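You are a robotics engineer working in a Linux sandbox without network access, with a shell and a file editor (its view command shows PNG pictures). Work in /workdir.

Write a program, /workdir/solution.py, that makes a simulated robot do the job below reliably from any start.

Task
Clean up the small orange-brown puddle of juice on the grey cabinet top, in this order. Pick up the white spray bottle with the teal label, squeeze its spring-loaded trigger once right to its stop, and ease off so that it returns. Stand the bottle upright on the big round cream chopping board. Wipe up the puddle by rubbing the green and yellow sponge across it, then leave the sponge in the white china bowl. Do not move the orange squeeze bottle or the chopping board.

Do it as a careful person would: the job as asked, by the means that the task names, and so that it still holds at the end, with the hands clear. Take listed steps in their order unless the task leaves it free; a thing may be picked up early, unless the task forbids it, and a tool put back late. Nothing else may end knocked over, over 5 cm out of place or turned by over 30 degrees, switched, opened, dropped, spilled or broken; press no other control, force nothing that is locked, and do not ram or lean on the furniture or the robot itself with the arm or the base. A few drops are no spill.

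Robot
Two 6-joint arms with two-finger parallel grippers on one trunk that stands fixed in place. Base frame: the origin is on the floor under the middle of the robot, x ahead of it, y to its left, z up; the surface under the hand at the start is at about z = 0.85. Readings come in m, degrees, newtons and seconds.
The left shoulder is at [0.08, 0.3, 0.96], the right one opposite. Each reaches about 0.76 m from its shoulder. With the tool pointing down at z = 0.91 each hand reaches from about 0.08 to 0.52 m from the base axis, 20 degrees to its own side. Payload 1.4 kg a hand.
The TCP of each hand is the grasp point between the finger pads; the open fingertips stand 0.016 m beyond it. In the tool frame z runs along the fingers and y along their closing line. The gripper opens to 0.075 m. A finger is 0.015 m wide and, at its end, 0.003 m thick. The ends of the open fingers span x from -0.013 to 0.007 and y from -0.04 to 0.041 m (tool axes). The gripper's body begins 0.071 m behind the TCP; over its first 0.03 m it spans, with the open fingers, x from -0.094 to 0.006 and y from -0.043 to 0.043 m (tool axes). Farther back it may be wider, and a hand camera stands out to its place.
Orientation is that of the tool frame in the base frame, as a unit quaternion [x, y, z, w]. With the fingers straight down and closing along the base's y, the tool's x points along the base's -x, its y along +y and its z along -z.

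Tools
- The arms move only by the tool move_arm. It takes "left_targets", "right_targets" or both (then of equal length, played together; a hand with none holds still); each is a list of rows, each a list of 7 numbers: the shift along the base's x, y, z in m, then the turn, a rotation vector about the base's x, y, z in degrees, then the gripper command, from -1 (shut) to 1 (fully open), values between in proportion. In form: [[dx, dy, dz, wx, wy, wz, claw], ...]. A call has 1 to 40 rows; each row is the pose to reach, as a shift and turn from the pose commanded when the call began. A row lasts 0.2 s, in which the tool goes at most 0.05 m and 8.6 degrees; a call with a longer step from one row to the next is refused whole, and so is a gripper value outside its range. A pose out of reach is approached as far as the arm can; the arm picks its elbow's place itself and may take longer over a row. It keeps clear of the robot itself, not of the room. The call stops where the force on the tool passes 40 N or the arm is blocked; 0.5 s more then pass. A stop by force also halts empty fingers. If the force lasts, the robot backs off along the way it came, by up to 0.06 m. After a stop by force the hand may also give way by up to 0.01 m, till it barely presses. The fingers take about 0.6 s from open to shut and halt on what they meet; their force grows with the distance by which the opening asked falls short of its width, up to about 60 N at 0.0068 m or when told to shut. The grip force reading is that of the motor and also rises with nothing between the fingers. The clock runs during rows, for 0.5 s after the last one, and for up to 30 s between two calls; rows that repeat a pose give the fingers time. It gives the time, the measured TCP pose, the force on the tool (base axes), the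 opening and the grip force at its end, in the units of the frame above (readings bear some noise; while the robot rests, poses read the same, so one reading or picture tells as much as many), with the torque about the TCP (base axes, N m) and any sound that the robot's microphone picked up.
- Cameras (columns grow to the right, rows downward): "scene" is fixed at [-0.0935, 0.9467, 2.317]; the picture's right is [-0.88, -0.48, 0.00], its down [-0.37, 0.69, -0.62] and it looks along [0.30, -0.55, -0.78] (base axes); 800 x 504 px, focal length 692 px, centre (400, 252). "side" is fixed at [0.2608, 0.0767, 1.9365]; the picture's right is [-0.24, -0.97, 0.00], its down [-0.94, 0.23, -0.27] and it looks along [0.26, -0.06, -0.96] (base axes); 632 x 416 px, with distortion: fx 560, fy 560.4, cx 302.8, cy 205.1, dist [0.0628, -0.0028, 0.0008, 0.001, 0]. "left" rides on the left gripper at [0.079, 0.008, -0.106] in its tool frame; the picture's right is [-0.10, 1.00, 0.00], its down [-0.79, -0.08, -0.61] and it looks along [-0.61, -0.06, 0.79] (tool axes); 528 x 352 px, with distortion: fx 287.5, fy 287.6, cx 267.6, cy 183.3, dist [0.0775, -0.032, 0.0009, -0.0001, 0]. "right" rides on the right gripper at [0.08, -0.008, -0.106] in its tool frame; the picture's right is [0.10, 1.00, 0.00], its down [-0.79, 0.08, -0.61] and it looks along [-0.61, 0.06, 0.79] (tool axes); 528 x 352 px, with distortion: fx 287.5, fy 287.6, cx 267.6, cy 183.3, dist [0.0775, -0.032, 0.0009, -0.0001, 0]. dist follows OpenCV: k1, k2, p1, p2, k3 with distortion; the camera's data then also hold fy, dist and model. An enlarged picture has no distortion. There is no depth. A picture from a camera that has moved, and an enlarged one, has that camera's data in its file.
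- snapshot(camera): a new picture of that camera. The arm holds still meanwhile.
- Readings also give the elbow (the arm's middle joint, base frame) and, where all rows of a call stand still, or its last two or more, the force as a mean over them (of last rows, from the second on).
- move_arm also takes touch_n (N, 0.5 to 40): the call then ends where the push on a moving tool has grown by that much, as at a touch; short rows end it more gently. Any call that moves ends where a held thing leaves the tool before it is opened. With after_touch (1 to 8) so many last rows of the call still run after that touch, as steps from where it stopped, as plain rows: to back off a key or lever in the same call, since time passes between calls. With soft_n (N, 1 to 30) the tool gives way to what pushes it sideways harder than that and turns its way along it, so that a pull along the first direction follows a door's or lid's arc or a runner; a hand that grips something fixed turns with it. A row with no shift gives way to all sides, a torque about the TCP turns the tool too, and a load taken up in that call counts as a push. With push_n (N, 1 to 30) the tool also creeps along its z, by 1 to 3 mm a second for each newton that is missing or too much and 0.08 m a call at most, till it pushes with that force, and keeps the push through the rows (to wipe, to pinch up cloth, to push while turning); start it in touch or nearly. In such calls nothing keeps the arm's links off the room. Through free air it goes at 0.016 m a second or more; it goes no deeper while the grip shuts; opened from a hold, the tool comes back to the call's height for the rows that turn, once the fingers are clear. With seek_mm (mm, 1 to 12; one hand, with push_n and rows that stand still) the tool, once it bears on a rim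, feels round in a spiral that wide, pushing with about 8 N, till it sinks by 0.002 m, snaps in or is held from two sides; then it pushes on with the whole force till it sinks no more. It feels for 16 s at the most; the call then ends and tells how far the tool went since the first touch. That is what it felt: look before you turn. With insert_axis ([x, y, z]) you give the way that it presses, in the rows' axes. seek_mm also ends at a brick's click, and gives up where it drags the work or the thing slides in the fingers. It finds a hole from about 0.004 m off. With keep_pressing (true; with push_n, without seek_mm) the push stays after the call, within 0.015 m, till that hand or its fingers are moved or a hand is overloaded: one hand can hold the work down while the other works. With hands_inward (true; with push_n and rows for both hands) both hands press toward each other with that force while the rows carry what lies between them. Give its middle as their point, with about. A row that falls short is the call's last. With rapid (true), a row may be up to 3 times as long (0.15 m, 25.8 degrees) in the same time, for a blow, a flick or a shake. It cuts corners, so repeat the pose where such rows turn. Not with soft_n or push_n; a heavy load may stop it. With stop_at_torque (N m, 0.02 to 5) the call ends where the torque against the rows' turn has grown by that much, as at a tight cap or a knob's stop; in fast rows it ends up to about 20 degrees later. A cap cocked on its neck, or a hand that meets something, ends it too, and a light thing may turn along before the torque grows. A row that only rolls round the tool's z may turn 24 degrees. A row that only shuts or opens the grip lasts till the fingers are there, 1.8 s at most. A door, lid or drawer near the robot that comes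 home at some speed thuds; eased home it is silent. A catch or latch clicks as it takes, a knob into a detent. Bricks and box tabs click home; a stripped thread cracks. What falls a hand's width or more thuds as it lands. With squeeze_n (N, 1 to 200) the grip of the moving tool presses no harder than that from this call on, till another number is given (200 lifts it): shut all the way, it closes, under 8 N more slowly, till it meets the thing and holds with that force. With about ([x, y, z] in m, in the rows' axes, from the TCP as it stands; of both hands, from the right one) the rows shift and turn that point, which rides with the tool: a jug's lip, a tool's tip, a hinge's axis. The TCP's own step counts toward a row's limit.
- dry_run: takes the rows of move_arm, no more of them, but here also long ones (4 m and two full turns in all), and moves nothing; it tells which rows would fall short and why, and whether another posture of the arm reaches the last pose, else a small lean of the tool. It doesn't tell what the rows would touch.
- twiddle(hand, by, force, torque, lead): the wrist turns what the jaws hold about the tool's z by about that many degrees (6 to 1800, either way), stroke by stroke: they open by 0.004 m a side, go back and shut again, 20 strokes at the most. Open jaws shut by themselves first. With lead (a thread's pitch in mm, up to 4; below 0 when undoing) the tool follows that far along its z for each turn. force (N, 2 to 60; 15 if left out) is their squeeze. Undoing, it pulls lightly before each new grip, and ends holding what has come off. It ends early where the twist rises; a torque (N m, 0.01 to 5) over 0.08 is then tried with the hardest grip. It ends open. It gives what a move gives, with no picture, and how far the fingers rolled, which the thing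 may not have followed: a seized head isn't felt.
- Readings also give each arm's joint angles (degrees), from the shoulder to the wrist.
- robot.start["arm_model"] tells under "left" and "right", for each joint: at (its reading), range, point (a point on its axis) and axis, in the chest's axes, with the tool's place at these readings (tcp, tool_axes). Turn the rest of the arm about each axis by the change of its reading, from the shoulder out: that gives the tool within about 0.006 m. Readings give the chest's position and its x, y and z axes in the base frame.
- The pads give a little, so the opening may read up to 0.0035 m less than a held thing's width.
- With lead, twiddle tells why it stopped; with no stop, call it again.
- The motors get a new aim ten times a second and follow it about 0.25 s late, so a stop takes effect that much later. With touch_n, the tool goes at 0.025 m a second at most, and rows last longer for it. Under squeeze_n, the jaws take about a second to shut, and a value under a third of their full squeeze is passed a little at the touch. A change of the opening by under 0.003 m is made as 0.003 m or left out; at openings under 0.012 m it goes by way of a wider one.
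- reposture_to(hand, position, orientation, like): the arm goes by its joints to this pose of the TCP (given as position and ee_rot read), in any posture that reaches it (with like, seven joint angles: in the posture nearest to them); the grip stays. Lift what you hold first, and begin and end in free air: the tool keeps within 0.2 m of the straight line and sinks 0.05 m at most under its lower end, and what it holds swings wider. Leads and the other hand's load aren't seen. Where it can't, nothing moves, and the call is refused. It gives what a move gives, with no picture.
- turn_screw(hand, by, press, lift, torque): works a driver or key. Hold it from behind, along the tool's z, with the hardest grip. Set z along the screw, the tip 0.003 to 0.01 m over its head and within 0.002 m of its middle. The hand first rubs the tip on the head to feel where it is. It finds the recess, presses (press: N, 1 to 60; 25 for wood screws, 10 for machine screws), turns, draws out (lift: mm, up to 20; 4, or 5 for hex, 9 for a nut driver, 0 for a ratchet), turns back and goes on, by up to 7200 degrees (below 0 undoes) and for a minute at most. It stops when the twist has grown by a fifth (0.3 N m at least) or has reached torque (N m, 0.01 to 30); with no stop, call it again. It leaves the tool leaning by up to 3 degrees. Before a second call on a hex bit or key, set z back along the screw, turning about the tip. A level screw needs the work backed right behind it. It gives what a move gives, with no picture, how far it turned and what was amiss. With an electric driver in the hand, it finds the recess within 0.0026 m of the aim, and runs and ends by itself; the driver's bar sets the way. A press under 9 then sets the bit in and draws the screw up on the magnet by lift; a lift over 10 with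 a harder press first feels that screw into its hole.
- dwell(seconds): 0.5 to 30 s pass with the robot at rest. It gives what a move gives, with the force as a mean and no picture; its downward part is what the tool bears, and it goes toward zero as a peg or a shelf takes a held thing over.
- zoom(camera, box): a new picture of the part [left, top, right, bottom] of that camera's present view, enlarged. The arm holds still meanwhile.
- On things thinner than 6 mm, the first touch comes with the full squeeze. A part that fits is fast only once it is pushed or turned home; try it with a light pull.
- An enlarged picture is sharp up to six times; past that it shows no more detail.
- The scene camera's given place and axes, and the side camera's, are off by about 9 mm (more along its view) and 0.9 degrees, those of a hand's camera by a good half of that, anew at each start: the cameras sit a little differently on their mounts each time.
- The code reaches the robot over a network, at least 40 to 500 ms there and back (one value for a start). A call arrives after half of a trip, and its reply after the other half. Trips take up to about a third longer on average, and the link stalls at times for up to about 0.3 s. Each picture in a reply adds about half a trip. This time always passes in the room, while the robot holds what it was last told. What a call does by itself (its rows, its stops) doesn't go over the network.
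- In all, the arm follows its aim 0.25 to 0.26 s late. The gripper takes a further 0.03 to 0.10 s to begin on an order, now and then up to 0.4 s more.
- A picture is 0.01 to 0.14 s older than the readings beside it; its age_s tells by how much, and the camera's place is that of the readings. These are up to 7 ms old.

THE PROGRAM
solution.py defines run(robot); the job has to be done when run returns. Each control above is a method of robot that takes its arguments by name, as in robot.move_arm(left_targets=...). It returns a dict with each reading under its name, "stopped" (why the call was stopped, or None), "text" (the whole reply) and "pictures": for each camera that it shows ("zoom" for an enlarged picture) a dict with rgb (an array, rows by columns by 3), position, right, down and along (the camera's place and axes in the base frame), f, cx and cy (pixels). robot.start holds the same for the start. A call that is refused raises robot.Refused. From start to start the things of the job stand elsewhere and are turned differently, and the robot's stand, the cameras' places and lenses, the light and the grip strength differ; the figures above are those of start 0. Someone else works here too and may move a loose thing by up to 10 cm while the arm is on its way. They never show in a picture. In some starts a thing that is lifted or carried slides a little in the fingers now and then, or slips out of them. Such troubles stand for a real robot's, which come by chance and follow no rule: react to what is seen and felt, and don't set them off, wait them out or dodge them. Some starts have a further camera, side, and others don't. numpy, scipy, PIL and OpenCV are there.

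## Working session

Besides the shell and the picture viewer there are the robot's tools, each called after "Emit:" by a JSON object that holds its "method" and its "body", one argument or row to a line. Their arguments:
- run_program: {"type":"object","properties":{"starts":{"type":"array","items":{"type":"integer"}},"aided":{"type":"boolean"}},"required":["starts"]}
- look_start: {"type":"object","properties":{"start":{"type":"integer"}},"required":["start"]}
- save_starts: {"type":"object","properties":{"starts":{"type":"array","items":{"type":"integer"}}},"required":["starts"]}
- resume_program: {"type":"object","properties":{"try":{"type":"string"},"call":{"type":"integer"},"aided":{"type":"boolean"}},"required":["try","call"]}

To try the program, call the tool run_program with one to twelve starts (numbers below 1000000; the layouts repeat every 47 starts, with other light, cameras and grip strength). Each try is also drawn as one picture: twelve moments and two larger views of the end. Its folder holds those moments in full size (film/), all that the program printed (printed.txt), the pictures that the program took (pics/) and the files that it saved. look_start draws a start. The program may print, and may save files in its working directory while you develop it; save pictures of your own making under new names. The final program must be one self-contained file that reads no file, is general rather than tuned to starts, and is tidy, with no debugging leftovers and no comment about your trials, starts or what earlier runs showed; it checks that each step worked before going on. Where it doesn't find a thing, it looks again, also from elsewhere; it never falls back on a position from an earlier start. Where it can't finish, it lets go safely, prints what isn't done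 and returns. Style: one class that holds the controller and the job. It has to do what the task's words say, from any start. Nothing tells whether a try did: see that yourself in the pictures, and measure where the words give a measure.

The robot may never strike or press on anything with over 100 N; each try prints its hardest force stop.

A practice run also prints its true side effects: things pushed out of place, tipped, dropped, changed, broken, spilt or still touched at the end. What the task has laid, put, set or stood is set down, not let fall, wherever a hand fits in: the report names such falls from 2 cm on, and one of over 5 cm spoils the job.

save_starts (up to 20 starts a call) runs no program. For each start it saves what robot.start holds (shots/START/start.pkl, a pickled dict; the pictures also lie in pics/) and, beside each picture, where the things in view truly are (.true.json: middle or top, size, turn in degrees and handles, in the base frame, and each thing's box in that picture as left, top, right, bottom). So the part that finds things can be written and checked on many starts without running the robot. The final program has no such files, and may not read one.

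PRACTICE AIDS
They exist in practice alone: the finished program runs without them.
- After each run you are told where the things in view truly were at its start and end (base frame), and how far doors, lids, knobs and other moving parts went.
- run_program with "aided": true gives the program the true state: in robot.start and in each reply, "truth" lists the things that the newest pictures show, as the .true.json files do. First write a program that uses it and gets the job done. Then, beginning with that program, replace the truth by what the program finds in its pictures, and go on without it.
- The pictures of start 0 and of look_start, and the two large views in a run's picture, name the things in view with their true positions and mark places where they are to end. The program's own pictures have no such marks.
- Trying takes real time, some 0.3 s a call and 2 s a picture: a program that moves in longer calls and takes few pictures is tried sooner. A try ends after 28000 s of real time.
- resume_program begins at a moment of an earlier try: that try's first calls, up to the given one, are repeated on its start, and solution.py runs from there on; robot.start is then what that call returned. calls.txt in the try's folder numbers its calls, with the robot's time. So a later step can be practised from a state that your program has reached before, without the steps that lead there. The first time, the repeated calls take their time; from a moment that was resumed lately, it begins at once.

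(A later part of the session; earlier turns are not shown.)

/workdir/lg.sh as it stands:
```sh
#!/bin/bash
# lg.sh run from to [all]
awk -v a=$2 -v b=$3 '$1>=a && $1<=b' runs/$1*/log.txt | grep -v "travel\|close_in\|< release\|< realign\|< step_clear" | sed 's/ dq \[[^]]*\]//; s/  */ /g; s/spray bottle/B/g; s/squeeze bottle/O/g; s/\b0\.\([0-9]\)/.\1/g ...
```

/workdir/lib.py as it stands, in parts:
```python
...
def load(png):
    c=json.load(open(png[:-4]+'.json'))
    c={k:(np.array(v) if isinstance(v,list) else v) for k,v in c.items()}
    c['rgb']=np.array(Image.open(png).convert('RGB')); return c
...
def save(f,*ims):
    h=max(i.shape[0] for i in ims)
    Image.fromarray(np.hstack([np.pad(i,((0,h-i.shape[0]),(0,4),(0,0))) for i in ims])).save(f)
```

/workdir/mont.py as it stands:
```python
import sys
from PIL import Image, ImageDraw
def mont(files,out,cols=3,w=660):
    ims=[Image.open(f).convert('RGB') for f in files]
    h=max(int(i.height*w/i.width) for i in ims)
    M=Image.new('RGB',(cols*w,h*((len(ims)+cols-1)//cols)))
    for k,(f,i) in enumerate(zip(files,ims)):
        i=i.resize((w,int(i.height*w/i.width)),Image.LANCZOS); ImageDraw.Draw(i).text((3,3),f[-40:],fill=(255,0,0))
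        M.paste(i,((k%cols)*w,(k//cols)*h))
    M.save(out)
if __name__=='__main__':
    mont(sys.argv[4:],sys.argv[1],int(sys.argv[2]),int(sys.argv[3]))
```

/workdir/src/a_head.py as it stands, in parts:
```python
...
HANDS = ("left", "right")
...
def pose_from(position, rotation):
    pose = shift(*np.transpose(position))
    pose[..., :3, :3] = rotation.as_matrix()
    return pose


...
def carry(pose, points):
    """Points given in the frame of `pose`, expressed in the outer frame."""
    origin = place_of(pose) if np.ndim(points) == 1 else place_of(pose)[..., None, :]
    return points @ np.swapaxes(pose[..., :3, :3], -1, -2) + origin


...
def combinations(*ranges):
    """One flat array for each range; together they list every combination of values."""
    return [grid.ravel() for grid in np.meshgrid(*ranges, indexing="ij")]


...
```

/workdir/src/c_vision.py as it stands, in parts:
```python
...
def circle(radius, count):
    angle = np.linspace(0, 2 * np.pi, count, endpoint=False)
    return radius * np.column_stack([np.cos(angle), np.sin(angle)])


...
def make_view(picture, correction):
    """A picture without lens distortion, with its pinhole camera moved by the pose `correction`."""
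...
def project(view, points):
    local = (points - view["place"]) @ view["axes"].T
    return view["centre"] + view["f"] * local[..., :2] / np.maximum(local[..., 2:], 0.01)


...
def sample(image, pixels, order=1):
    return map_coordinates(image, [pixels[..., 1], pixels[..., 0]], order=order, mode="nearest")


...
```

```bash
cd /workdir && python mont.py v/a.png 2 900 runs/011_start19/fit_043.png runs/011_start19/fit_048.png $(ls runs/011_start0/fit_*.png | sed -n '7,8p'); ./lg.sh 011_start10 52 64; ./lg.sh 011_start10 108 116
```

```text
 52 . 90.2 r 2 <.6087 -.0634 1.0728 t 52 -15 -0> e [0 0 1] F10 
 53 track .82
 53 < sight_of right B = <.6594 .0184 .8848 o -44 -3 1> TRUE [.656, .024, 1.026] yaw 138.0 tilt 6 trig -.0 
 54 . 92.7 r 7 <.6285 -.0191 1.0764 t 46 -16 -3> e [0 0 0] F6 
 55 track .74
 55 < sight_of right B = <.6571 .0184 .8829 o -44 -3 1> TRUE [.656, .024, 1.026] yaw 138.0 tilt 6 trig -.0 
 56 . 95.0 r 6 <.6527 .0107 1.0871 t 47 -16 -4> e [-1 -1 1] F13 
 57 track .70
 57 < sight_of right B = <.6573 .0215 .8842 o -43 -3 1> TRUE [.656, .024, 1.025] yaw 138.0 tilt 6 trig -.0 
 58 . 96.3 r 1 <.6545 .0128 1.0884 t 47 -16 -3> e [0 0 1] F6 
 59 track .67
 59 < sight_of right B = <.6568 .0234 .8848 o -43 -2 1> TRUE [.656, .024, 1.025] yaw 138.0 tilt 6 trig -.0 
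 60 . 98.7 r 2 <.6471 .0234 1.0566 t 49 -10 2> e [ -8 10 -31] F5 w .0297 59.0 ['heard: click', 'stopped in row 2 (right hand): the held thing left the tool; the commanded pose is now the measured one'
 61 . 100.2 r 2 <.6420 .0305 1.0573 t 51 -10 1> e [-5 7 1] F6 w .0742 .0 
 62 . 102.7 r 9 <.5905 -.0525 1.0616 t 48 -14 -1> e [ 6 -4 22] F6 w .0745 .1 
 62 < squeeze_trigger = False 
 62 > squeeze_trigger left
 63 . 104.2 l 4 <.6651 .0161 1.1814 t -39 -8 5> e [ 4 -6 42] F11 w .0238 58.8 
 64 . 105.3 l 2 <.6625 .0185 1.1372 t -39 -3 3> e [ 1 -3 -2] F10 w .0238 59.2 
 64 route gaps .026 .026 .041 .3s
108 . 152.4 r 2 <.6591 .0076 1.0916 t 46 -17 -6> e [0 0 3] F5 
109 track .65
109 < sight_of right B = <.6708 .0091 .8873 o -44 -6 1> TRUE [.664, .016, 1.027] yaw 138.0 tilt 10 trig -.0 
110 . 154.8 r 2 <.6529 .0200 1.0610 t 49 -12 -2> e [ -6 13 -27] F0 w .0297 58.4 ['heard: click', 'stopped in row 2 (right hand): the held thing left the tool; the commanded pose is now the measured on
111 . 156.3 r 2 <.6467 .0276 1.0601 t 51 -12 -3> e [-6 8 -1] F3 w .0745 .0 
112 . 158.6 r 8 <.5888 -.0537 1.0453 t 48 -13 -2> e [-4 -3 4] F5 w .0748 .1 
112 < squeeze_trigger = False 
112 > squeeze_trigger left
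113 . 160.0 l 3 <.6636 .0195 1.1355 t -38 -2 3> e [ 2 -2 -4] F13 w .0238 59.3 
113 route gaps .028 .028 .041 .3s
114 . 161.4 r 2 <.6057 -.0668 1.0790 t 51 -16 1> e [-3 -3 7] F8 w .0748 .1 
115 track .79
115 < sight_of right B = <.6736 .0034 .8803 o -47 -7 1> TRUE [.666, .015, 1.021] yaw 137.0 tilt 10 trig -.0 
116 . 163.7 r 6 <.6290 -.0258 1.0796 t 43 -17 -7> e [-4 -3 8] F6 w .0748 .1 
```

View /workdir/v/a.png

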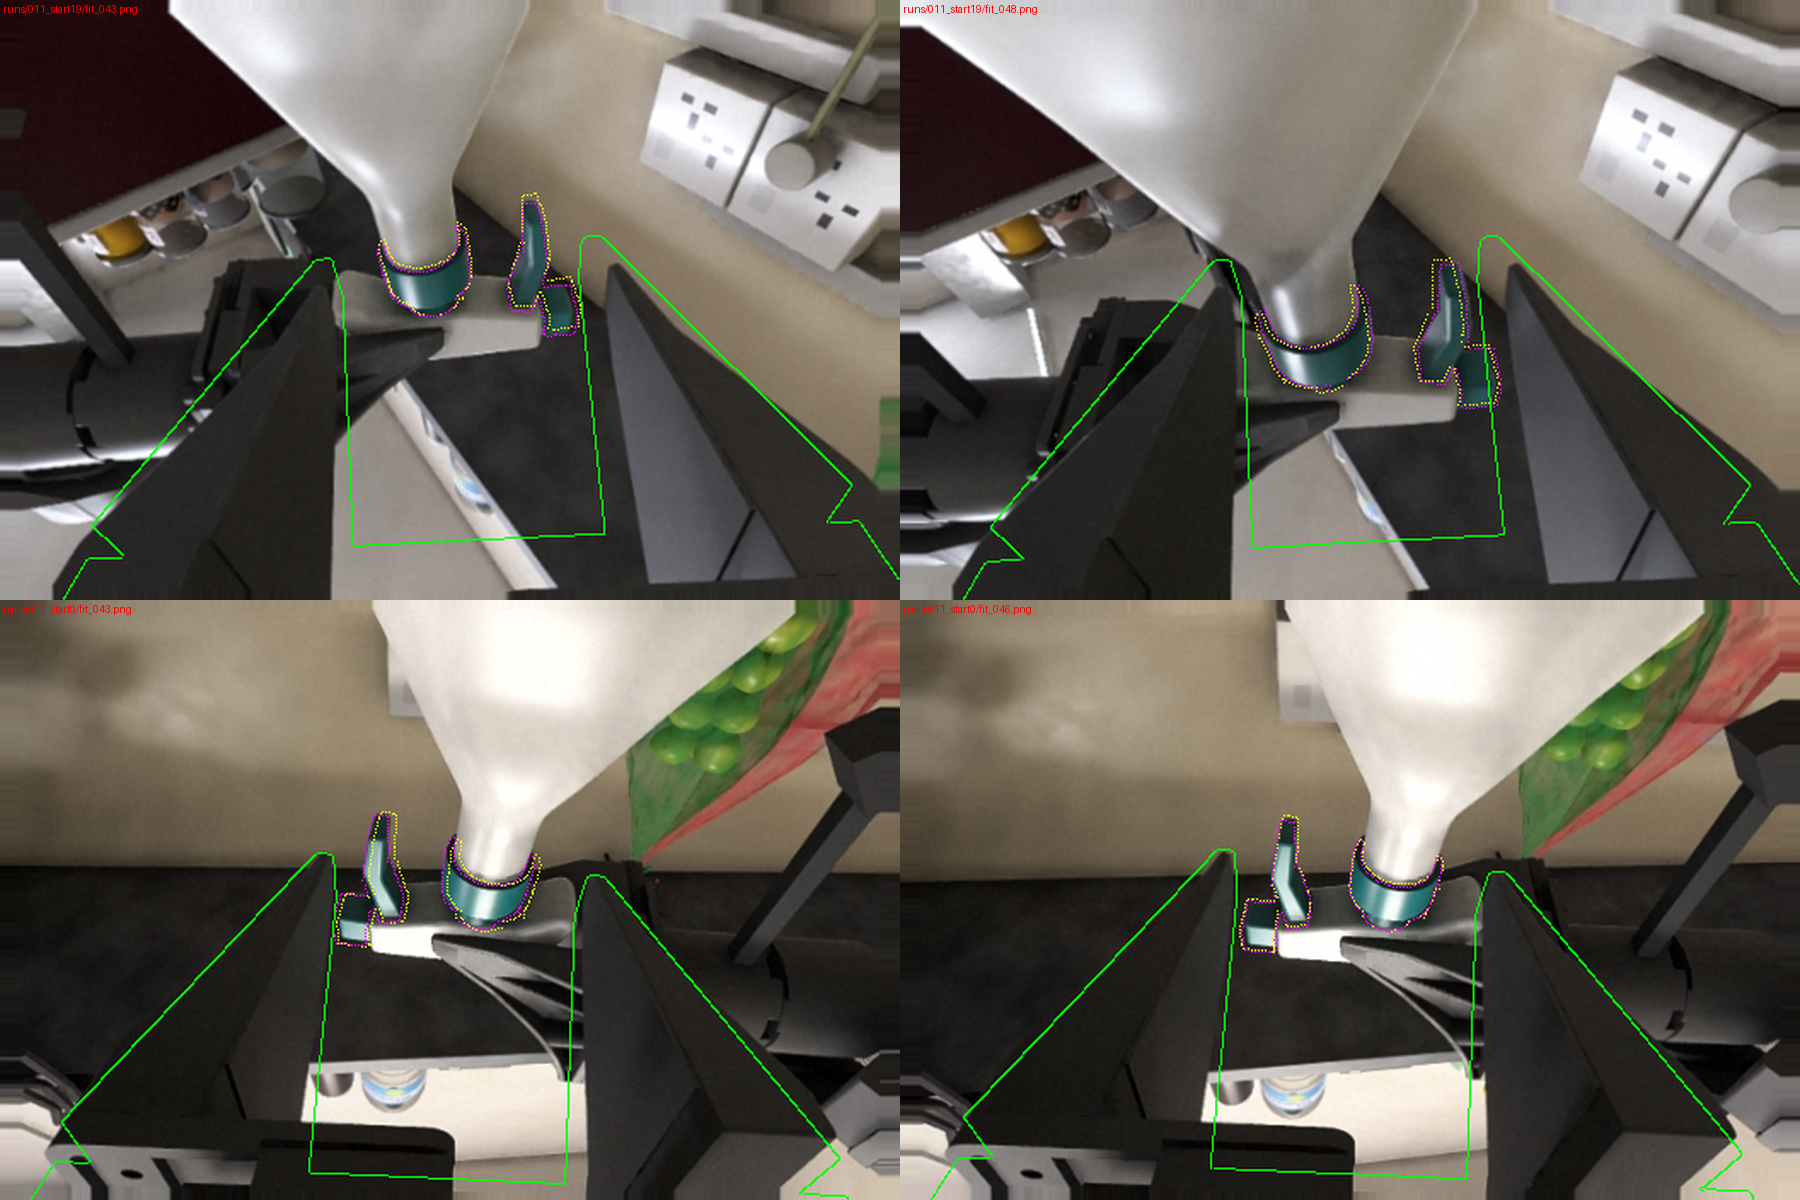

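```bash
cd /workdir && grep -h "click" runs/01[01]*/log.txt | cut -c1-220; for r in runs/011*; do echo $r; grep "fingers agreed\|END" $r/log.txt | cut -c1-200; ls $r/pics | grep -v json| head -6 | tr '\n' ' '; echo; done; cat lib.py
```

```text
 90  . 155.5 l 2 <0.6293 0.0245 1.0774 t -63 -14 -5> e [-1 -3 -1] dq [-0.3  0.  -0.3  1.  -0.2 -1.2] F6 w 0.0476 48.2 ['heard: click']
 52  . 90.7 r 2 <0.5551 -0.1161 1.0788 t 11 -14 2> e [0 4 3] dq [ 0.   0.1 -0.2 -0.5 -0.5  2.8] F3 w 0.047 59.4 ['heard: click']
 48  . 84.3 r 2 <0.6472 0.0196 1.0840 t 48 -15 2> e [-1  4 -4] dq [ 0.3  0.2 -0.3  0.9 -0.7 -0.9] F4 w 0.03 59.0 ['heard: click']
 60  . 98.7 r 2 <0.6471 0.0234 1.0566 t 49 -10 2> e [ -8  10 -31] dq [ 0.7  0.1  1.3  4.7 -1.1  2.3] F5 w 0.0297 59.0 ['heard: click', 'stopped in row 2 (right hand): the held thing left the tool; the commanded pose is n
 81  . 123.1 r 2 <0.6503 0.0182 1.0547 t 48 -11 -1> e [ -7  11 -29] dq [ 0.8  0.2  1.1  4.4 -1.   1.7] F3 w 0.0297 58.6 ['heard: click', 'stopped in row 2 (right hand): the held thing left the tool; the commanded pose is
110  . 154.8 r 2 <0.6529 0.0200 1.0610 t 49 -12 -2> e [ -6  13 -27] dq [ 0.8  0.9  0.4  3.4 -1.3  1.9] F0 w 0.0297 58.4 ['heard: click', 'stopped in row 2 (right hand): the held thing left the tool; the commanded pose is
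143  . 190.1 r 2 <0.6581 0.0090 1.0927 t 45 -17 -4> e [-2  2  4] dq [ 0.2 -0.1 -0.  -0.8  0.2  1.6] F5 w 0.0473 57.7 ['heard: click']
125  . 187.0 l 2 <0.6575 -0.0246 1.0768 t -65 -13 1> e [-10 -10   0] dq [-0.6  0.3 -0.7 -0.1  2.7 -1.5] F8 w 0.0283 51.7 ['heard: click']
 47  . 76.8 r 2 <0.5492 -0.1095 1.0825 t 18 -13 1> e [ 0 -1 -4] dq [-0.1  0.1  0.1  0.6 -0.2 -1.5] F4 w 0.0418 54.2 ['heard: click', 'stops so far: 1']
 43  . 78.2 l 2 <0.6020 -0.1153 1.0954 t -19 -14 -4> e [-1 -2 -1] dq [-0.1  0.1 -0.2  0.3 -0.2 -1.6] F3 w 0.0413 59.3 ['heard: click']
 41  . 75.9 l 2 <0.6302 -0.0202 1.0936 t -73 -15 1> e [6 3 0] dq [ 0.3  0.7 -0.9 -0.2 -0.5  2.2] F4 w 0.0473 53.1 ['heard: click']
runs/011_start0
  3   fingers agreed 0.71
  6   fingers agreed 0.52
  8   fingers agreed 0.61
103 END [] mount {left:<-0.0111 -0.0015 0.0067 o -0 -0 0>,right:<0.0023 -0.0014 0.0042 o 0 -0 -0>} offset {scene:[-0.014 -0.018  0   ],side:[ 0.004 -0.004  0   ]} cpu 29
000_left.png 000_right.png 000_scene.png 000_side.png 004_left.png 008_right.png 
runs/011_start10
  3   fingers agreed 0.58
  5   fingers agreed 0.67
  9   fingers agreed 0.60
1099 END ['wipe up the puddle', 'leave the sponge in the bowl'] mount {left:<0.0006 0.0026 0.0027 o -0 -0 0>,right:<0.0109 0.0020 -0.0078 o -0 -0 0>} offset {scene:[-0.008 -0.009  0   ],side:[ 0.003 -
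000_left.png 000_right.png 000_scene.png 000_side.png 004_left.png 006_left.png 
runs/011_start19
  3   fingers agreed 0.32
  5   fingers agreed 0.33
  9   fingers agreed 0.25
 11   fingers agreed 0.25
216 END ['squeeze the trigger', 'stand the bottle on the board', 'wipe up the puddle', 'leave the sponge in the bowl'] mount {left:<0.0000 0.0000 0.0000 o 0 0 0>,right:<0.0000 0.0000 0.0000 o 0 0 0>} 
000_left.png 000_right.png 000_scene.png 000_side.png 004_left.png 007_left.png 
runs/011_start2
  3   fingers agreed 0.65
  6   fingers agreed 0.58
  8   fingers agreed 0.66
 97 END [] mount {left:<0.0060 -0.0004 -0.0047 o 0 -0 0>,right:<-0.0037 -0.0054 0.0060 o 0 -0 -0>} offset {scene:[0.003 0.007 0   ],side:[0    0.002 0   ]} cpu 30
000_left.png 000_right.png 000_scene.png 000_side.png 004_left.png 008_right.png 
runs/011_start3
  3   fingers agreed 0.50
  5   fingers agreed 0.63
  9   fingers agreed 0.54
 11   fingers agreed 0.44
 95 END [] mount {left:<-0.0044 -0.0031 0.0101 o 0 -0 -0>,right:<-0.0049 0.0054 0.0097 o -0 -0 0>} offset {scene:[ 0.018 -0.027  0   ],side:[0.002 0.01  0   ]} cpu 34
000_left.png 000_right.png 000_scene.png 000_side.png 004_left.png 006_left.png 
runs/011_start4
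  3   fingers agreed 0.61
  6   fingers agreed 0.47
  8   fingers agreed 0.62
 96 END [] mount {left:<0.0036 -0.0033 -0.0018 o 0 -0 -0>,right:<0.0053 -0.0014 0.0023 o 0 -0 -0>} offset {scene:[-0.001  0.02   0   ],side:[0.008 0.004 0   ]} cpu 28
000_left.png 000_right.png 000_scene.png 000_side.png 004_left.png 008_right.png 
import json,numpy as np,cv2
from PIL import Image
def load(png):
    c=json.load(open(png[:-4]+'.json'))
    c={k:(np.array(v) if isinstance(v,list) else v) for k,v in c.items()}
    c['rgb']=np.array(Image.open(png).convert('RGB')); return c
def proj(c,P):
    d=np.asarray(P,float)-c['position']; z=d@c['along']; x=d@c['right']/z; y=d@c['down']/z
    if 'dist' in c:
        k1,k2,p1,p2,k3=c['dist']; r=x*x+y*y; s=1+k1*r+k2*r*r+k3*r**3
        x,y=x*s+2*p1*x*y+p2*(r+2*x*x),y*s+p1*(r+2*y*y)+2*p2*x*y
    return np.stack([c['cx']+c['f']*x,c['cy']+c.get('fy',c['f'])*y],-1)
def ortho(c,o,u,v,ur,vr,px,grid=0.01):
    a=np.arange(ur[0],ur[1],px); b=np.arange(vr[1],vr[0],-px)
    P=np.asarray(o)+a[None,:,None]*np.asarray(u)+b[:,None,None]*np.asarray(v)
    m=proj(c,P).astype(np.float32)-0.5
    im=cv2.remap(c['rgb'],m[...,0],m[...,1],cv2.INTER_CUBIC)
    if grid:
        ov=im.copy()
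        for g in np.arange(np.ceil(ur[0]/grid),ur[1]/grid):
            x=int(round((g*grid-ur[0])/px)); cv2.line(ov,(x,0),(x,len(b)),(255,0,0) if g==0 else (0,120,255),1); 
        for g in np.arange(np.ceil(vr[0]/grid),vr[1]/grid):
            y=int(round((vr[1]-g*grid)/px)); cv2.line(ov,(0,y),(len(a),y),(255,0,0) if g==0 else (0,120,255),1)
        im=cv2.addWeighted(im,0.7,ov,0.3,0)
        for g in np.arange(np.ceil(ur[0]/grid),ur[1]/grid): cv2.putText(im,str(int(round(g*grid*1000))),(int((g*grid-ur[0])/px)+1,10),0,0.35,(255,0,255))
        for g in np.arange(np.ceil(vr[0]/grid),vr[1]/grid): cv2.putText(im,str(int(round(g*grid*1000))),(1,int((vr[1]-g*grid)/px)-1),0,0.35,(255,0,255))
    return im
def save(f,*ims):
    h=max(i.shape[0] for i in ims)
    Image.fromarray(np.hstack([np.pad(i,((0,h-i.shape[0]),(0,4),(0,0))) for i in ims])).save(f)
```

```bash
cd /workdir && python mont.py v/a.png 4 480 runs/011_start{0,10,19,2,3,4}/pics/004_left.png $(for s in 0 10 19 2 3 4; do ls runs/011_start$s/pics/*_right.png | sed -n 2p; done); cat runs/011_start0/pics/004_left.json
```

```text
{"position": [0.1766, 0.2971, 1.0409], "right": [0.1267, 0.9883, 0.0849], "down": [-0.1783, -0.0615, 0.9821], "along": [0.9758, -0.1395, 0.1683], "f": 287.5, "cx": 267.6, "cy": 183.3, "fy": 287.6, "dist": [0.0775, -0.032, 0.0009, -0.0001, 0], "model": "radial", "age_s": 0.108}
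```

View /workdir/v/a.png

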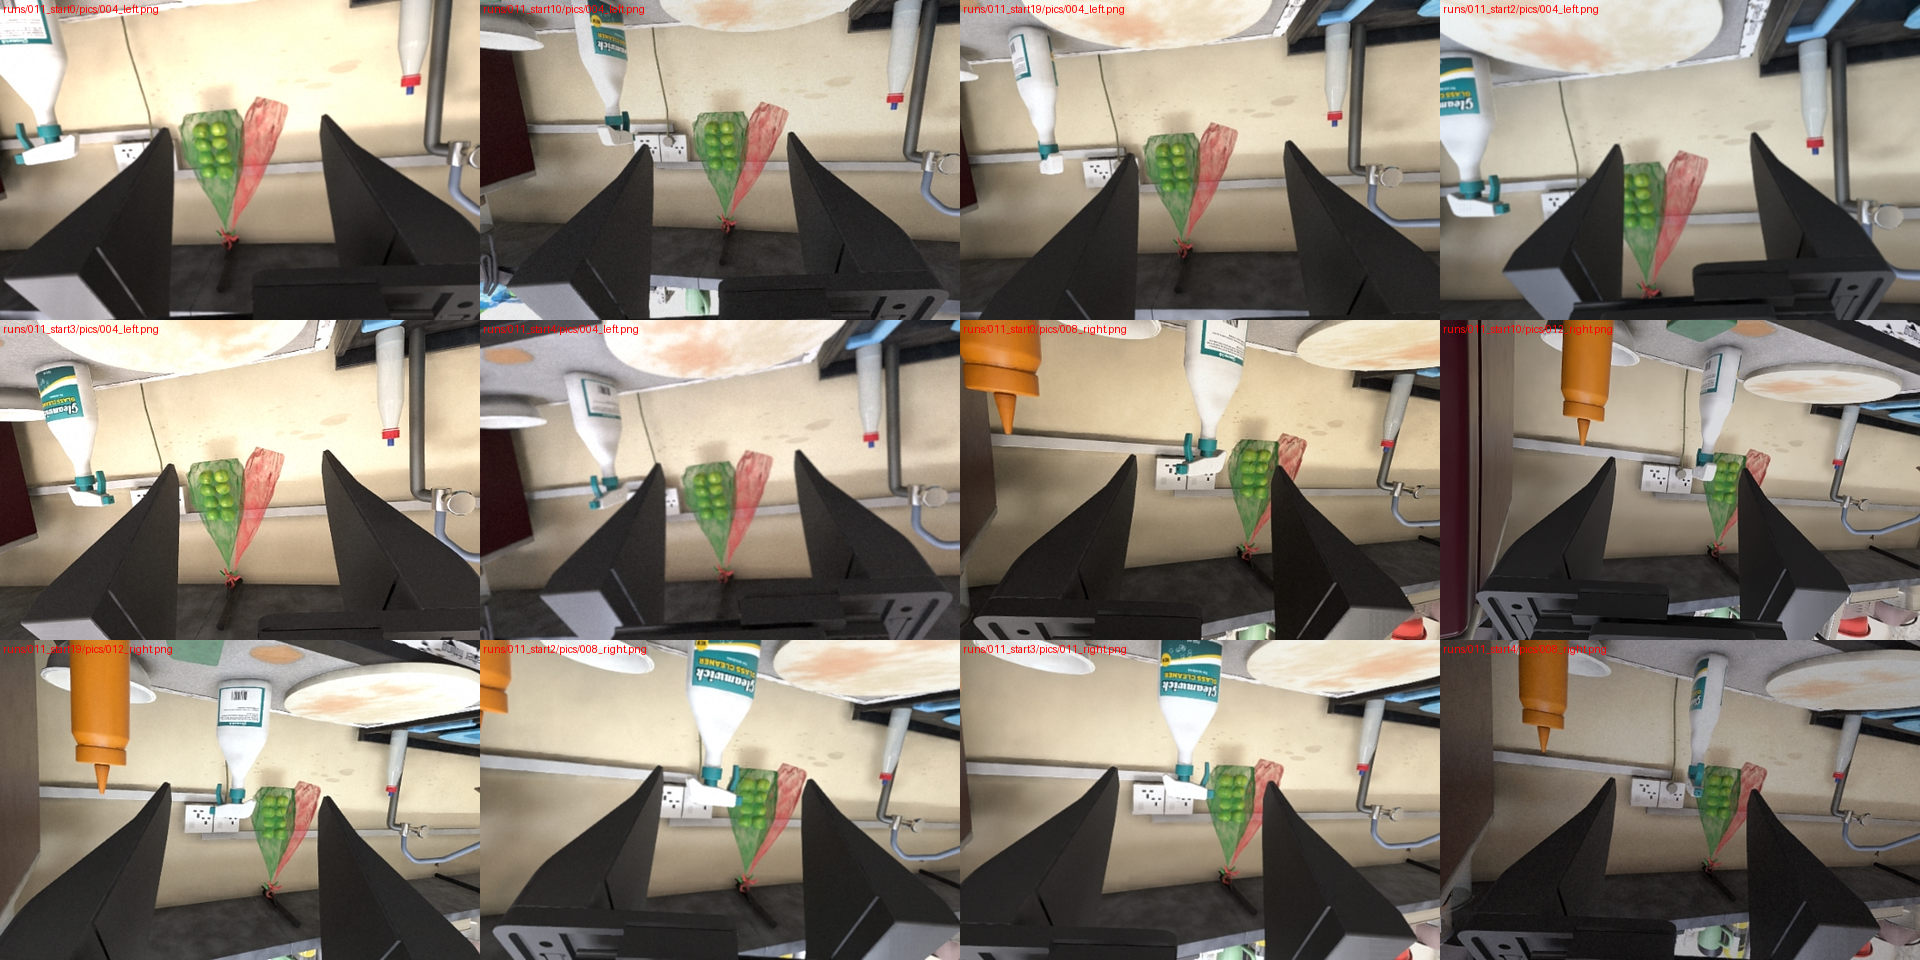

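```bash
cd /workdir && cat > tc.py <<'E'
import sys,glob,pickle,json
from lib import load,save
exec(''.join(open(f'src/{n}.py').read() for n in ('a_head','b_arm','c_vision')))
# camera in the tool frame, from the start readings
def toolview(png,start):
    p=load(png); hand='left' if 'left' in png else 'right'
    s=pickle.load(open(f'shots/{start}/start.pkl','rb')); q=s['pictures'][hand]
    T=pose_from(s[hand+'_position'],Rotation.from_quat(s[hand+'_ee_rot']))
    p.update({k:q[k] for k in ('position','right','down','along')})
    return make_view(p,inv(T))
def allviews():
    V=[]
    for r in sorted(glob.glob('runs/01*_start*')):
        st=int(r.split('start')[1])
        if st>29: continue
        for h in HANDS:
            f=sorted(glob.glob(r+f'/pics/*_{h}.png'))
            if len(f)>1: V.append((f[1],toolview(f[1],st)))
    return V
if __name__=='__main__':
    for f,v in allviews(): print(f,v['place'].round(4),v['axes'][2].round(3),v['f'],v['centre'],v['rgb'].shape, np.percentile(v['rgb'].max(2),[5,15,25,35,50,75]))
E
python tc.py
```

```text
runs/010_start1/pics/004_left.png [ 0.0796  0.0073 -0.1068] [-0.609 -0.06   0.791] 287.5 [267.1 182.8] (352, 528, 3) [ 33.  38.  51.  91. 150. 205.]
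runs/010_start1/pics/012_right.png [ 0.0796 -0.0082 -0.1073] [-0.61   0.061  0.79 ] 287.5 [267.1 182.8] (352, 528, 3) [ 34.  39.  58. 103. 147. 201.]
runs/011_start0/pics/004_left.png [ 0.0792  0.0076 -0.1068] [-0.607 -0.059  0.793] 287.5 [267.1 182.8] (352, 528, 3) [ 30.  36.  45.  91. 172. 252.]
runs/011_start0/pics/008_right.png [ 0.0795 -0.008  -0.1073] [-0.609  0.059  0.791] 287.5 [267.1 182.8] (352, 528, 3) [ 25.  31.  47.  94. 141. 206.]
runs/011_start10/pics/004_left.png [ 0.0796  0.0081 -0.1066] [-0.61  -0.059  0.791] 287.5 [267.1 182.8] (352, 528, 3) [ 33.  38.  47.  75. 141. 201.]
runs/011_start10/pics/012_right.png [ 0.079  -0.0076 -0.1071] [-0.608  0.062  0.792] 287.5 [267.1 182.8] (352, 528, 3) [ 28.  34.  53.  74. 119. 172.]
runs/011_start19/pics/004_left.png [ 0.0798  0.0078 -0.1068] [-0.609 -0.06   0.791] 287.5 [267.1 182.8] (352, 528, 3) [ 33.  37.  47.  92. 152. 212.]
runs/011_start19/pics/012_right.png [ 0.08   -0.008  -0.1071] [-0.61   0.061  0.79 ] 287.5 [267.1 182.8] (352, 528, 3) [ 37.  44.  60.  94. 152. 211.]
runs/011_start2/pics/004_left.png [ 0.0795  0.0074 -0.1068] [-0.609 -0.059  0.791] 287.5 [267.1 182.8] (352, 528, 3) [ 31.  38.  59. 115. 160. 208.]
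runs/011_start2/pics/008_right.png [ 0.0794 -0.0082 -0.1075] [-0.608  0.06   0.792] 287.5 [267.1 182.8] (352, 528, 3) [ 33.  40.  57. 124. 161. 221.]
runs/011_start3/pics/004_left.png [ 0.0796  0.0076 -0.1066] [-0.608 -0.058  0.791] 287.5 [267.1 182.8] (352, 528, 3) [ 42.  48.  58. 101. 183. 248.]
runs/011_start3/pics/011_right.png [ 0.0795 -0.0081 -0.1073] [-0.609  0.061  0.791] 287.5 [267.1 182.8] (352, 528, 3) [ 35.  39.  54. 107. 155. 216.]
runs/011_start4/pics/004_left.png [ 0.0798  0.0079 -0.1066] [-0.609 -0.061  0.791] 287.5 [267.1 182.8] (352, 528, 3) [ 36.  41.  50.  80. 153. 211.]
runs/011_start4/pics/008_right.png [ 0.0798 -0.0073 -0.107 ] [-0.61  0.06  0.79] 287.5 [267.1 182.8] (352, 528, 3) [ 21.  26.  44.  68. 100. 145.]
```

```bash
cd /workdir && cat > tc2.py <<'E'
exec(open('tc.py').read().split("if __name__")[0])
from scipy.optimize import least_squares
from scipy.ndimage import distance_transform_edt as edt
V=allviews()
S=[]
for f,v in V:
    g=cv2.resize(cv2.GaussianBlur(v['rgb'].max(2).astype(np.float32),(0,0),.6),None,fx=3,fy=3,interpolation=cv2.INTER_CUBIC)
    m=g<0.5*(np.percentile(g,12)+np.percentile(g,50))
    S.append((edt(~m)-edt(m))/3)
B=np.array([0,.004,.012,.022,.034,.05])
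def curve(p):
    xlo,t,xhi=p[:6],p[6:12],p[12]
    b=np.linspace(0,.05,26); pts=[]
    for s in (-1,1):
        bi=b[b<=.034]
        pts.append(np.column_stack([np.interp(bi,B,xlo),np.full_like(bi,s*.0375),.016-bi]))
        pts.append(np.column_stack([np.interp(b,[0,.004,1],[xhi,.006,.006]),s*(.0375+np.interp(b,B,t)),.016-b]))
        pts.append(np.array([[xhi,s*(.0375+k*t[0]),.016] for k in (0,.25,.5,.75)]))
    return np.vstack(pts)
def M(m): return pose_from(m[:3],Rotation.from_rotvec(m[3:]))
def res1(m,i,c):
    v=V[i][1]; P=carry(M(m),c-v['place'])+v['place']
    u=project(v,P); return np.r_[sample(S[i],u*3+1),m[:3]/.008,m[3:]/np.radians(.4)*2]
p0=np.r_[-.003-B,.003+.24*B,.004]
ms=[]
for i in range(len(V)):
    c=curve(p0); ray=V[i][1]['axes']
    r=min((least_squares(res1,np.r_[a*ray[2]+b*ray[1],0,0,0],args=(i,c),loss='cauchy',f_scale=3,x_scale=.003) for a in (-.01,0,.01) for b in(-.005,.005)),key=lambda r:r.cost); ms.append(r.x)
def res(x):
    c=curve(x[:13]); ms=x[13:].reshape(-1,6)
    return np.concatenate([res1(m,i,c) for i,m in enumerate(ms)])
r=least_squares(res,np.r_[p0,np.ravel(ms)],loss='cauchy',f_scale=1.5,x_scale=.002,max_nfev=40)
np.set_printoptions(suppress=True,precision=1,linewidth=200)
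print(r.x[:13]*1000); ms=r.x[13:].reshape(-1,6); c=curve(r.x[:13]); ims=[]
for i,m in enumerate(ms):
    v=V[i][1]; print(V[i][0],m[:3]*1000,'cam',v['axes']@m[:3]*1000,np.degrees(m[3:]),'%.2f'%np.median(np.abs(res1(m,i,c))))
    im=cv2.resize(v['rgb'],None,fx=2,fy=2,interpolation=cv2.INTER_CUBIC)
    for u in project(v,carry(M(m),c-v['place'])+v['place']): cv2.circle(im,tuple(np.round(u*2+.5).astype(int)),1,(255,0,255),-1)
    ims.append(im[200:560,140:940])
print(ms.mean(0)[:3]*1000)
save('v/a.png',np.vstack(ims[2:10:2]),np.vstack(ims[3:10:2]))
E
python tc2.py
```

```text
[       -4.8        -8.3       -16.2       -23.5       -31.3 -37484385.5         0.1         2.8         4.3         5.9        10.         17.          3.1]
runs/010_start1/pics/004_left.png [ 0.  -5.5  1.2] cam [-5.5 -0.3  1.3] [ 0.1  0.2 -0.1] 0.33
runs/010_start1/pics/012_right.png [ 1.9 -0.6 -2.9] cam [-0.4  0.3 -3.5] [-0.3 -0.1  0.1] 0.31
runs/011_start0/pics/004_left.png [12.8  3.4 -8.7] cam [  2.2  -5.  -14.9] [0.  0.1 0.9] 0.25
runs/011_start0/pics/008_right.png [-1.1  0.1 -4.7] cam [-0.   3.7 -3. ] [ 0.1  0.4 -0.8] 0.32
runs/011_start10/pics/004_left.png [ 1.3 -2.7 -3.3] cam [-2.8  1.2 -3.2] [-0.3 -0.   0.1] 0.34
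runs/011_start10/pics/012_right.png [-9.  -1.4  6.4] cam [-2.3  3.1 10.5] [-0.1  0.1  0. ] 0.33
runs/011_start19/pics/004_left.png [  3.1   3.6 -14.9] cam [  3.3   6.4 -13.9] [-0.   0.   0.4] 0.37
runs/011_start19/pics/012_right.png [  3.9   0.9 -17.8] cam [  1.3   8.  -16.4] [-0.3 -0.   0.1] 0.32
runs/011_start2/pics/004_left.png [-4.2  0.4  3.4] cam [0.8 1.2 5.2] [-0.   0.1 -0. ] 0.25
runs/011_start2/pics/008_right.png [ 6.5  5.1 -6.7] cam [ 5.7 -0.6 -9. ] [-0.1 -0.   0.1] 0.34
runs/011_start3/pics/004_left.png [  5.5   2.7 -10.6] cam [  2.2   1.9 -11.9] [-0.1  0.1 -0.1] 0.29
runs/011_start3/pics/011_right.png [  6.7  -5.6 -10.9] cam [ -4.9   1.  -13. ] [0.1 0.1 0. ] 0.27
runs/011_start4/pics/004_left.png [-0.8  2.8  1.1] cam [ 2.9 -0.2  1.2] [ 0.2 -0.2 -0.2] 0.38
runs/011_start4/pics/008_right.png [-2.9  0.8 -2.4] cam [ 0.6  3.8 -0.1] [-0.  -0.  -0.1] 0.30
[ 1.7  0.3 -5.1]
```

View /workdir/v/a.png

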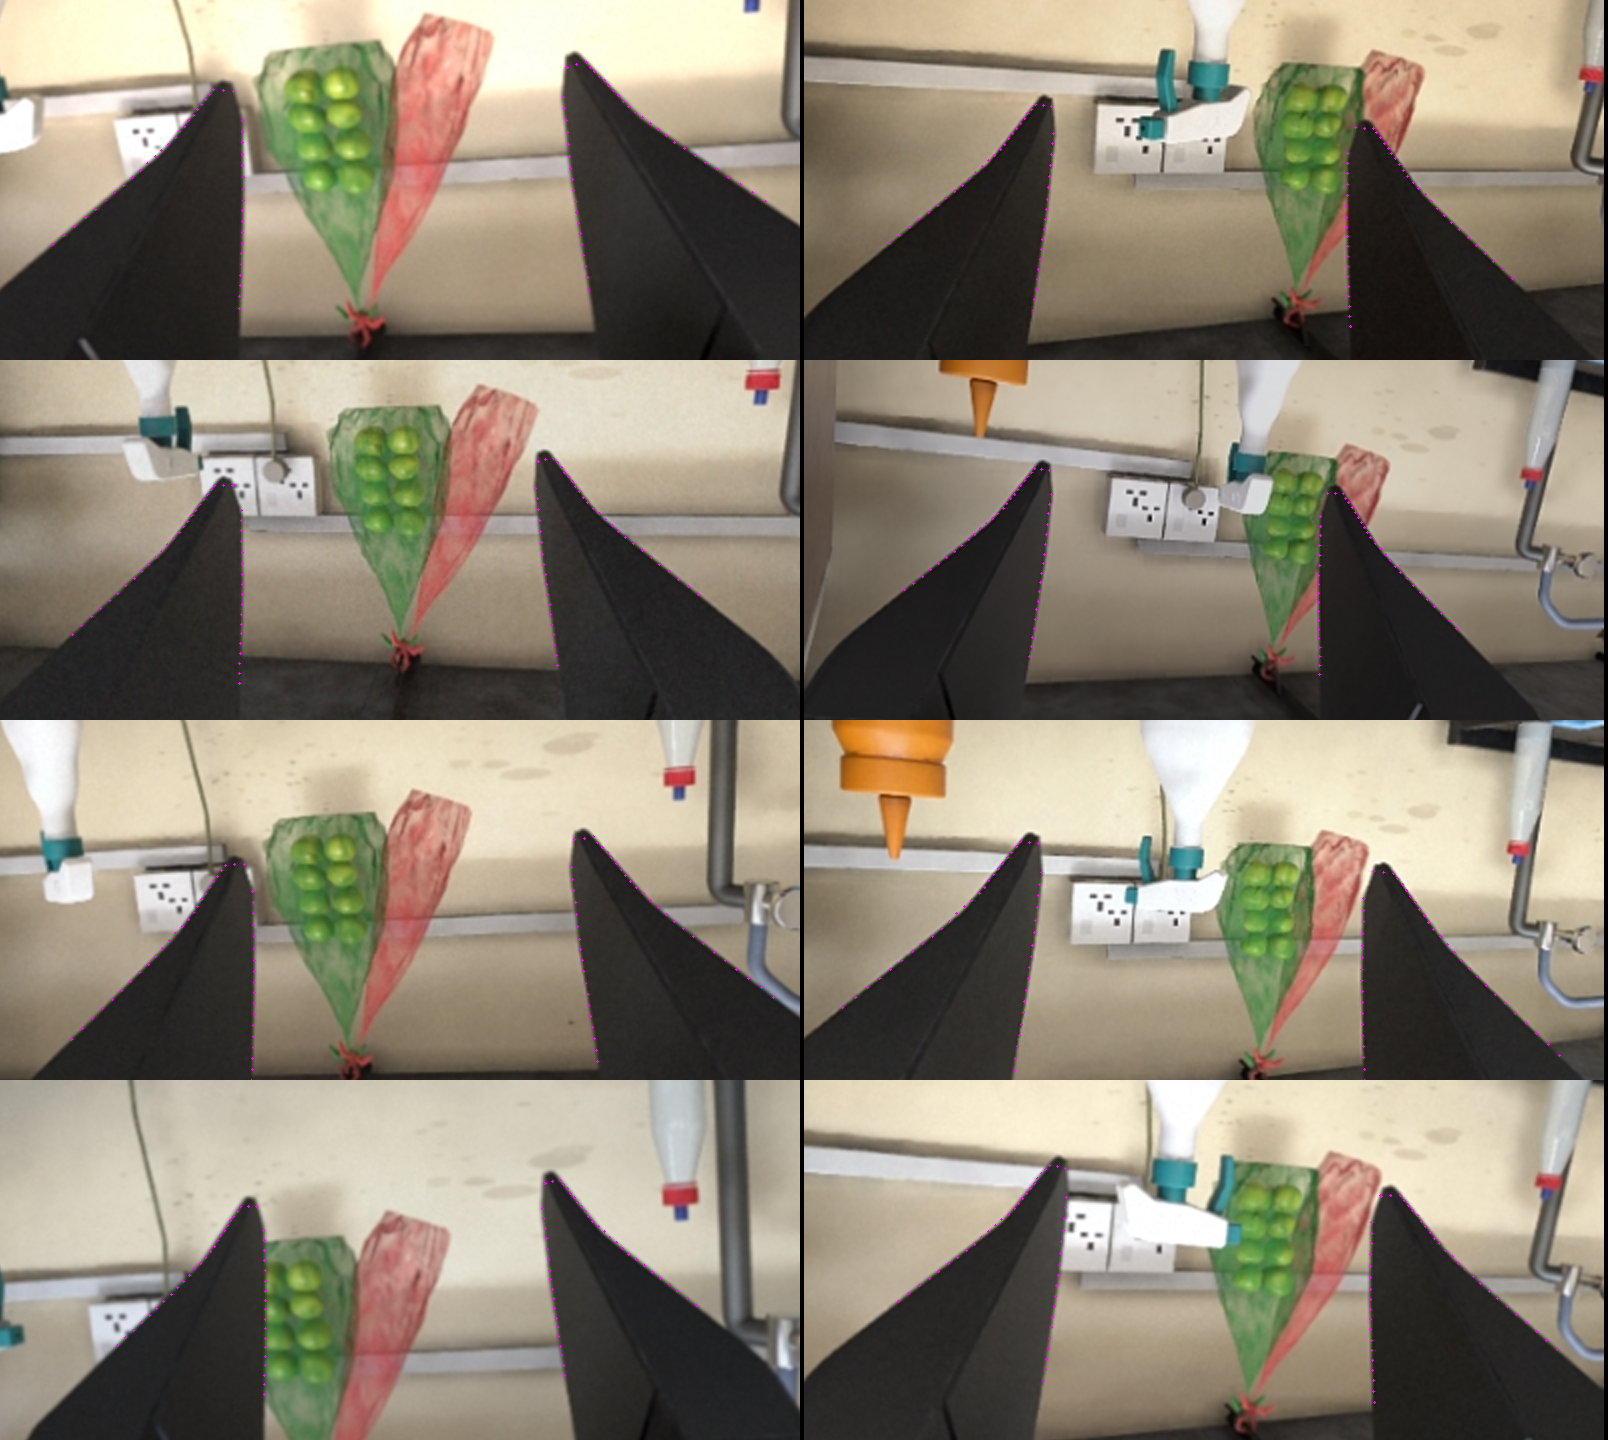

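```bash
cd /workdir && python mont.py v/a.png 6 320 shots/{0,1,2,3,4,5,6,7,8,9,10,11}/pics/*_left.png shots/{0,1,2,3,4,5,6,7,8,9,10,11}/pics/*_right.png
```

```text
(no output)
```

View /workdir/v/a.png

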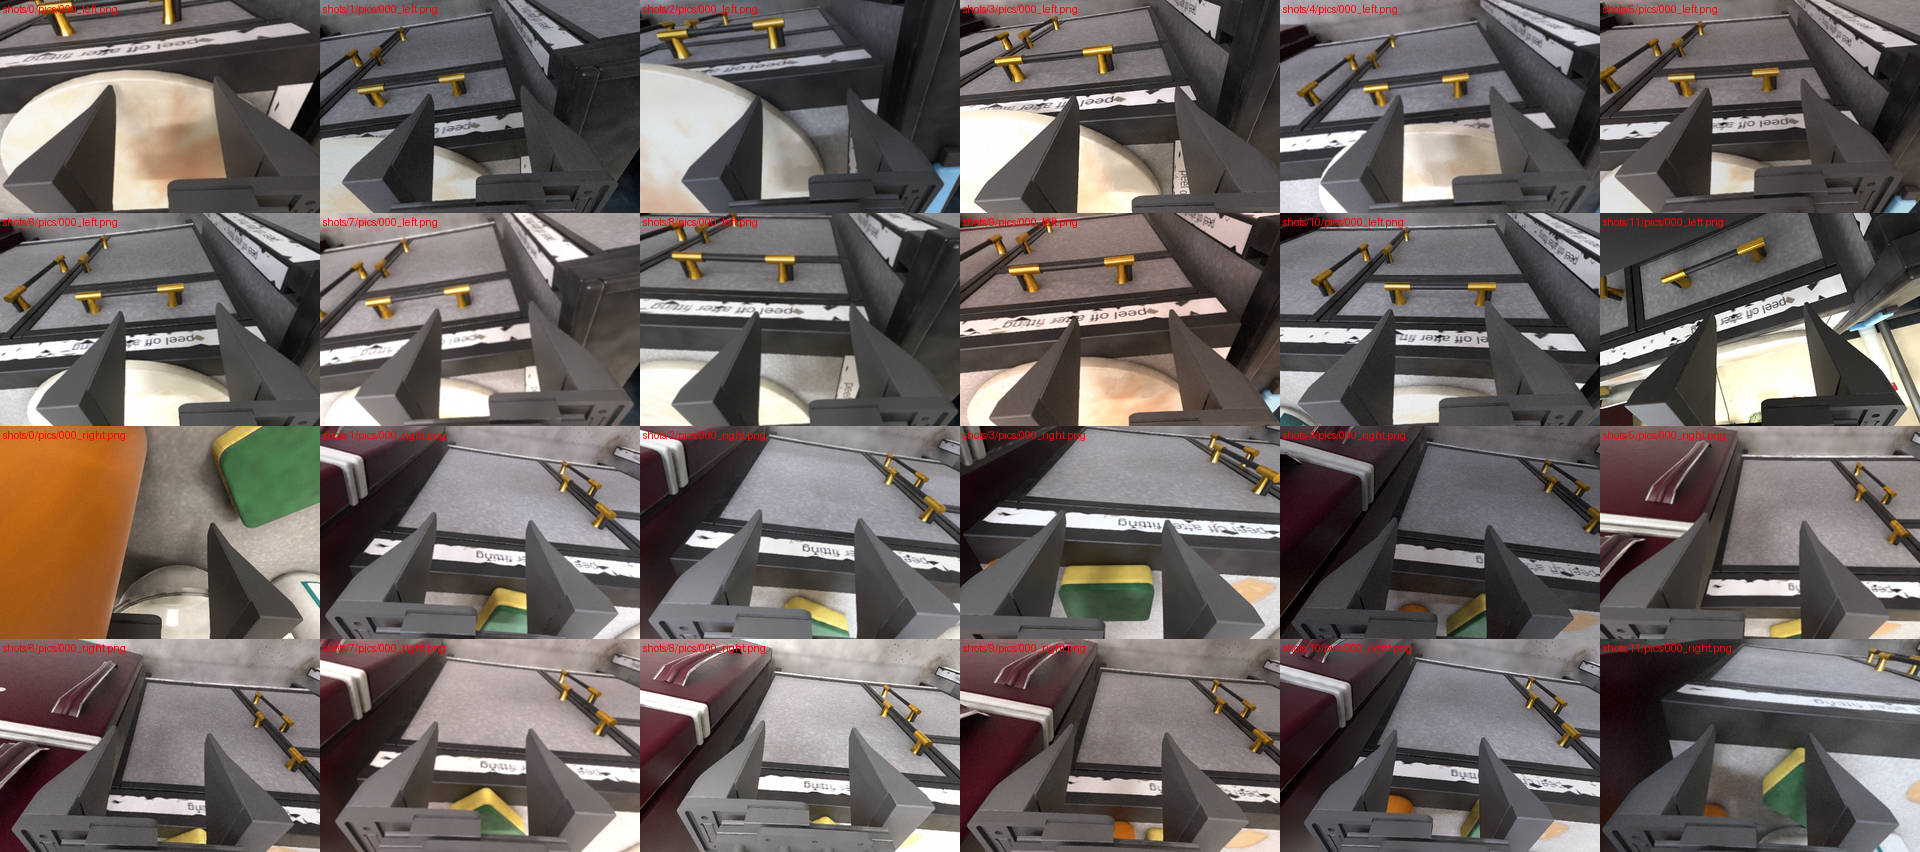

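```bash
cd /workdir && cat > tc3.py <<'E'
exec(open('tc.py').read().split("if __name__")[0])
np.set_printoptions(suppress=True,precision=1,linewidth=200)
B=np.array([0,.004,.012,.022,.034,.05])
xlo=np.array([-4.8,-8.3,-16.2,-23.5,-31.3,-41])/1e3; t=np.array([.1,2.8,4.3,5.9,10,17])/1e3
b=np.linspace(0,.05,40); L=[]
for s in(-1,1):
    L.append(np.column_stack([np.interp(b,B,xlo),np.full_like(b,s*.0375),.016-b])[:28])
    L.append(np.column_stack([np.interp(b,[0,.004,1],[.0031,.006,.006]),s*(.0375+np.interp(b,B,t)),.016-b]))
c=np.vstack(L); tg=np.vstack([np.gradient(l,axis=0) for l in L])
R=[]
for st in range(30):
  for h in HANDS:
    v=toolview(f'shots/{st}/pics/000_{h}.png',st)
    g=np.log(cv2.GaussianBlur(v['rgb'].astype(np.float32),(0,0),1.2)+20)
    gx,gy=cv2.Sobel(g,cv2.CV_32F,1,0).mean(2),cv2.Sobel(g,cv2.CV_32F,0,1).mean(2); mag=np.hypot(gx,gy)+.15; gx/=mag; gy/=mag
    d=project(v,c+tg*.01)-project(v,c); n=d[:,::-1]*(1,-1)/norm(d,axis=1)[:,None]
    G=np.column_stack(combinations(np.arange(-.015,.015,.0007),np.arange(-.015,.018,.0007),np.arange(-.03,.026,.0015)))
    sc=[]
    for k in range(0,len(G),10000):
        u=np.round(project(v,c+(G[k:k+10000]@v['axes'])[:,None])).astype(int); x,y=np.clip(u[...,0],0,527),np.clip(u[...,1],0,351)
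        sc.append(((gx[y,x]*n[:,0]+gy[y,x]*n[:,1])**2).mean(1))
    sc=np.concatenate(sc); R.append(np.r_[G[sc.argmax()]*1000,sc.max()*100])
    if st in(0,1,2,3,4,10,19): print(st,h,R[-1])
R=np.array(R); R=R[R[:,3]>22]; print(len(R),R.mean(0),np.median(R,0),R.std(0),R.min(0),R.max(0)); print(R.mean(0)[:3]@v['axes'])
E
python tc3.py
```

```text
0 left [  0.4  -5.2 -15.   72. ]
0 right [ 6.   1.1 13.5 51.6]
1 left [-5.2 -1.   1.5 62. ]
1 right [-0.3 -0.3 -1.5 58.7]
2 left [ 1.1  1.1  4.5 70. ]
2 right [ 6.  -1.  -7.5 56.8]
3 left [  2.5   1.8 -12.   71.4]
3 right [ -5.2   0.4 -12.   55.2]
4 left [ 2.5 -0.3  1.5 64.7]
4 right [ 0.4  3.2  1.5 60.7]
10 left [-2.4  1.1 -3.  58. ]
10 right [-2.4  2.5 10.5 59. ]
19 left [  2.5   6.7 -15.   61.9]
19 right [  1.8   8.1 -16.5  63.4]
60 [ 0.1  1.2 -1.1 62.1] [ 0.4  1.1 -0.7 62. ] [3.7 3.4 7.  5. ] [ -8.7  -8.7 -16.5  51.6] [ 8.8 10.2 21.  73. ]
[-0.3  0.1 -1.6]
```

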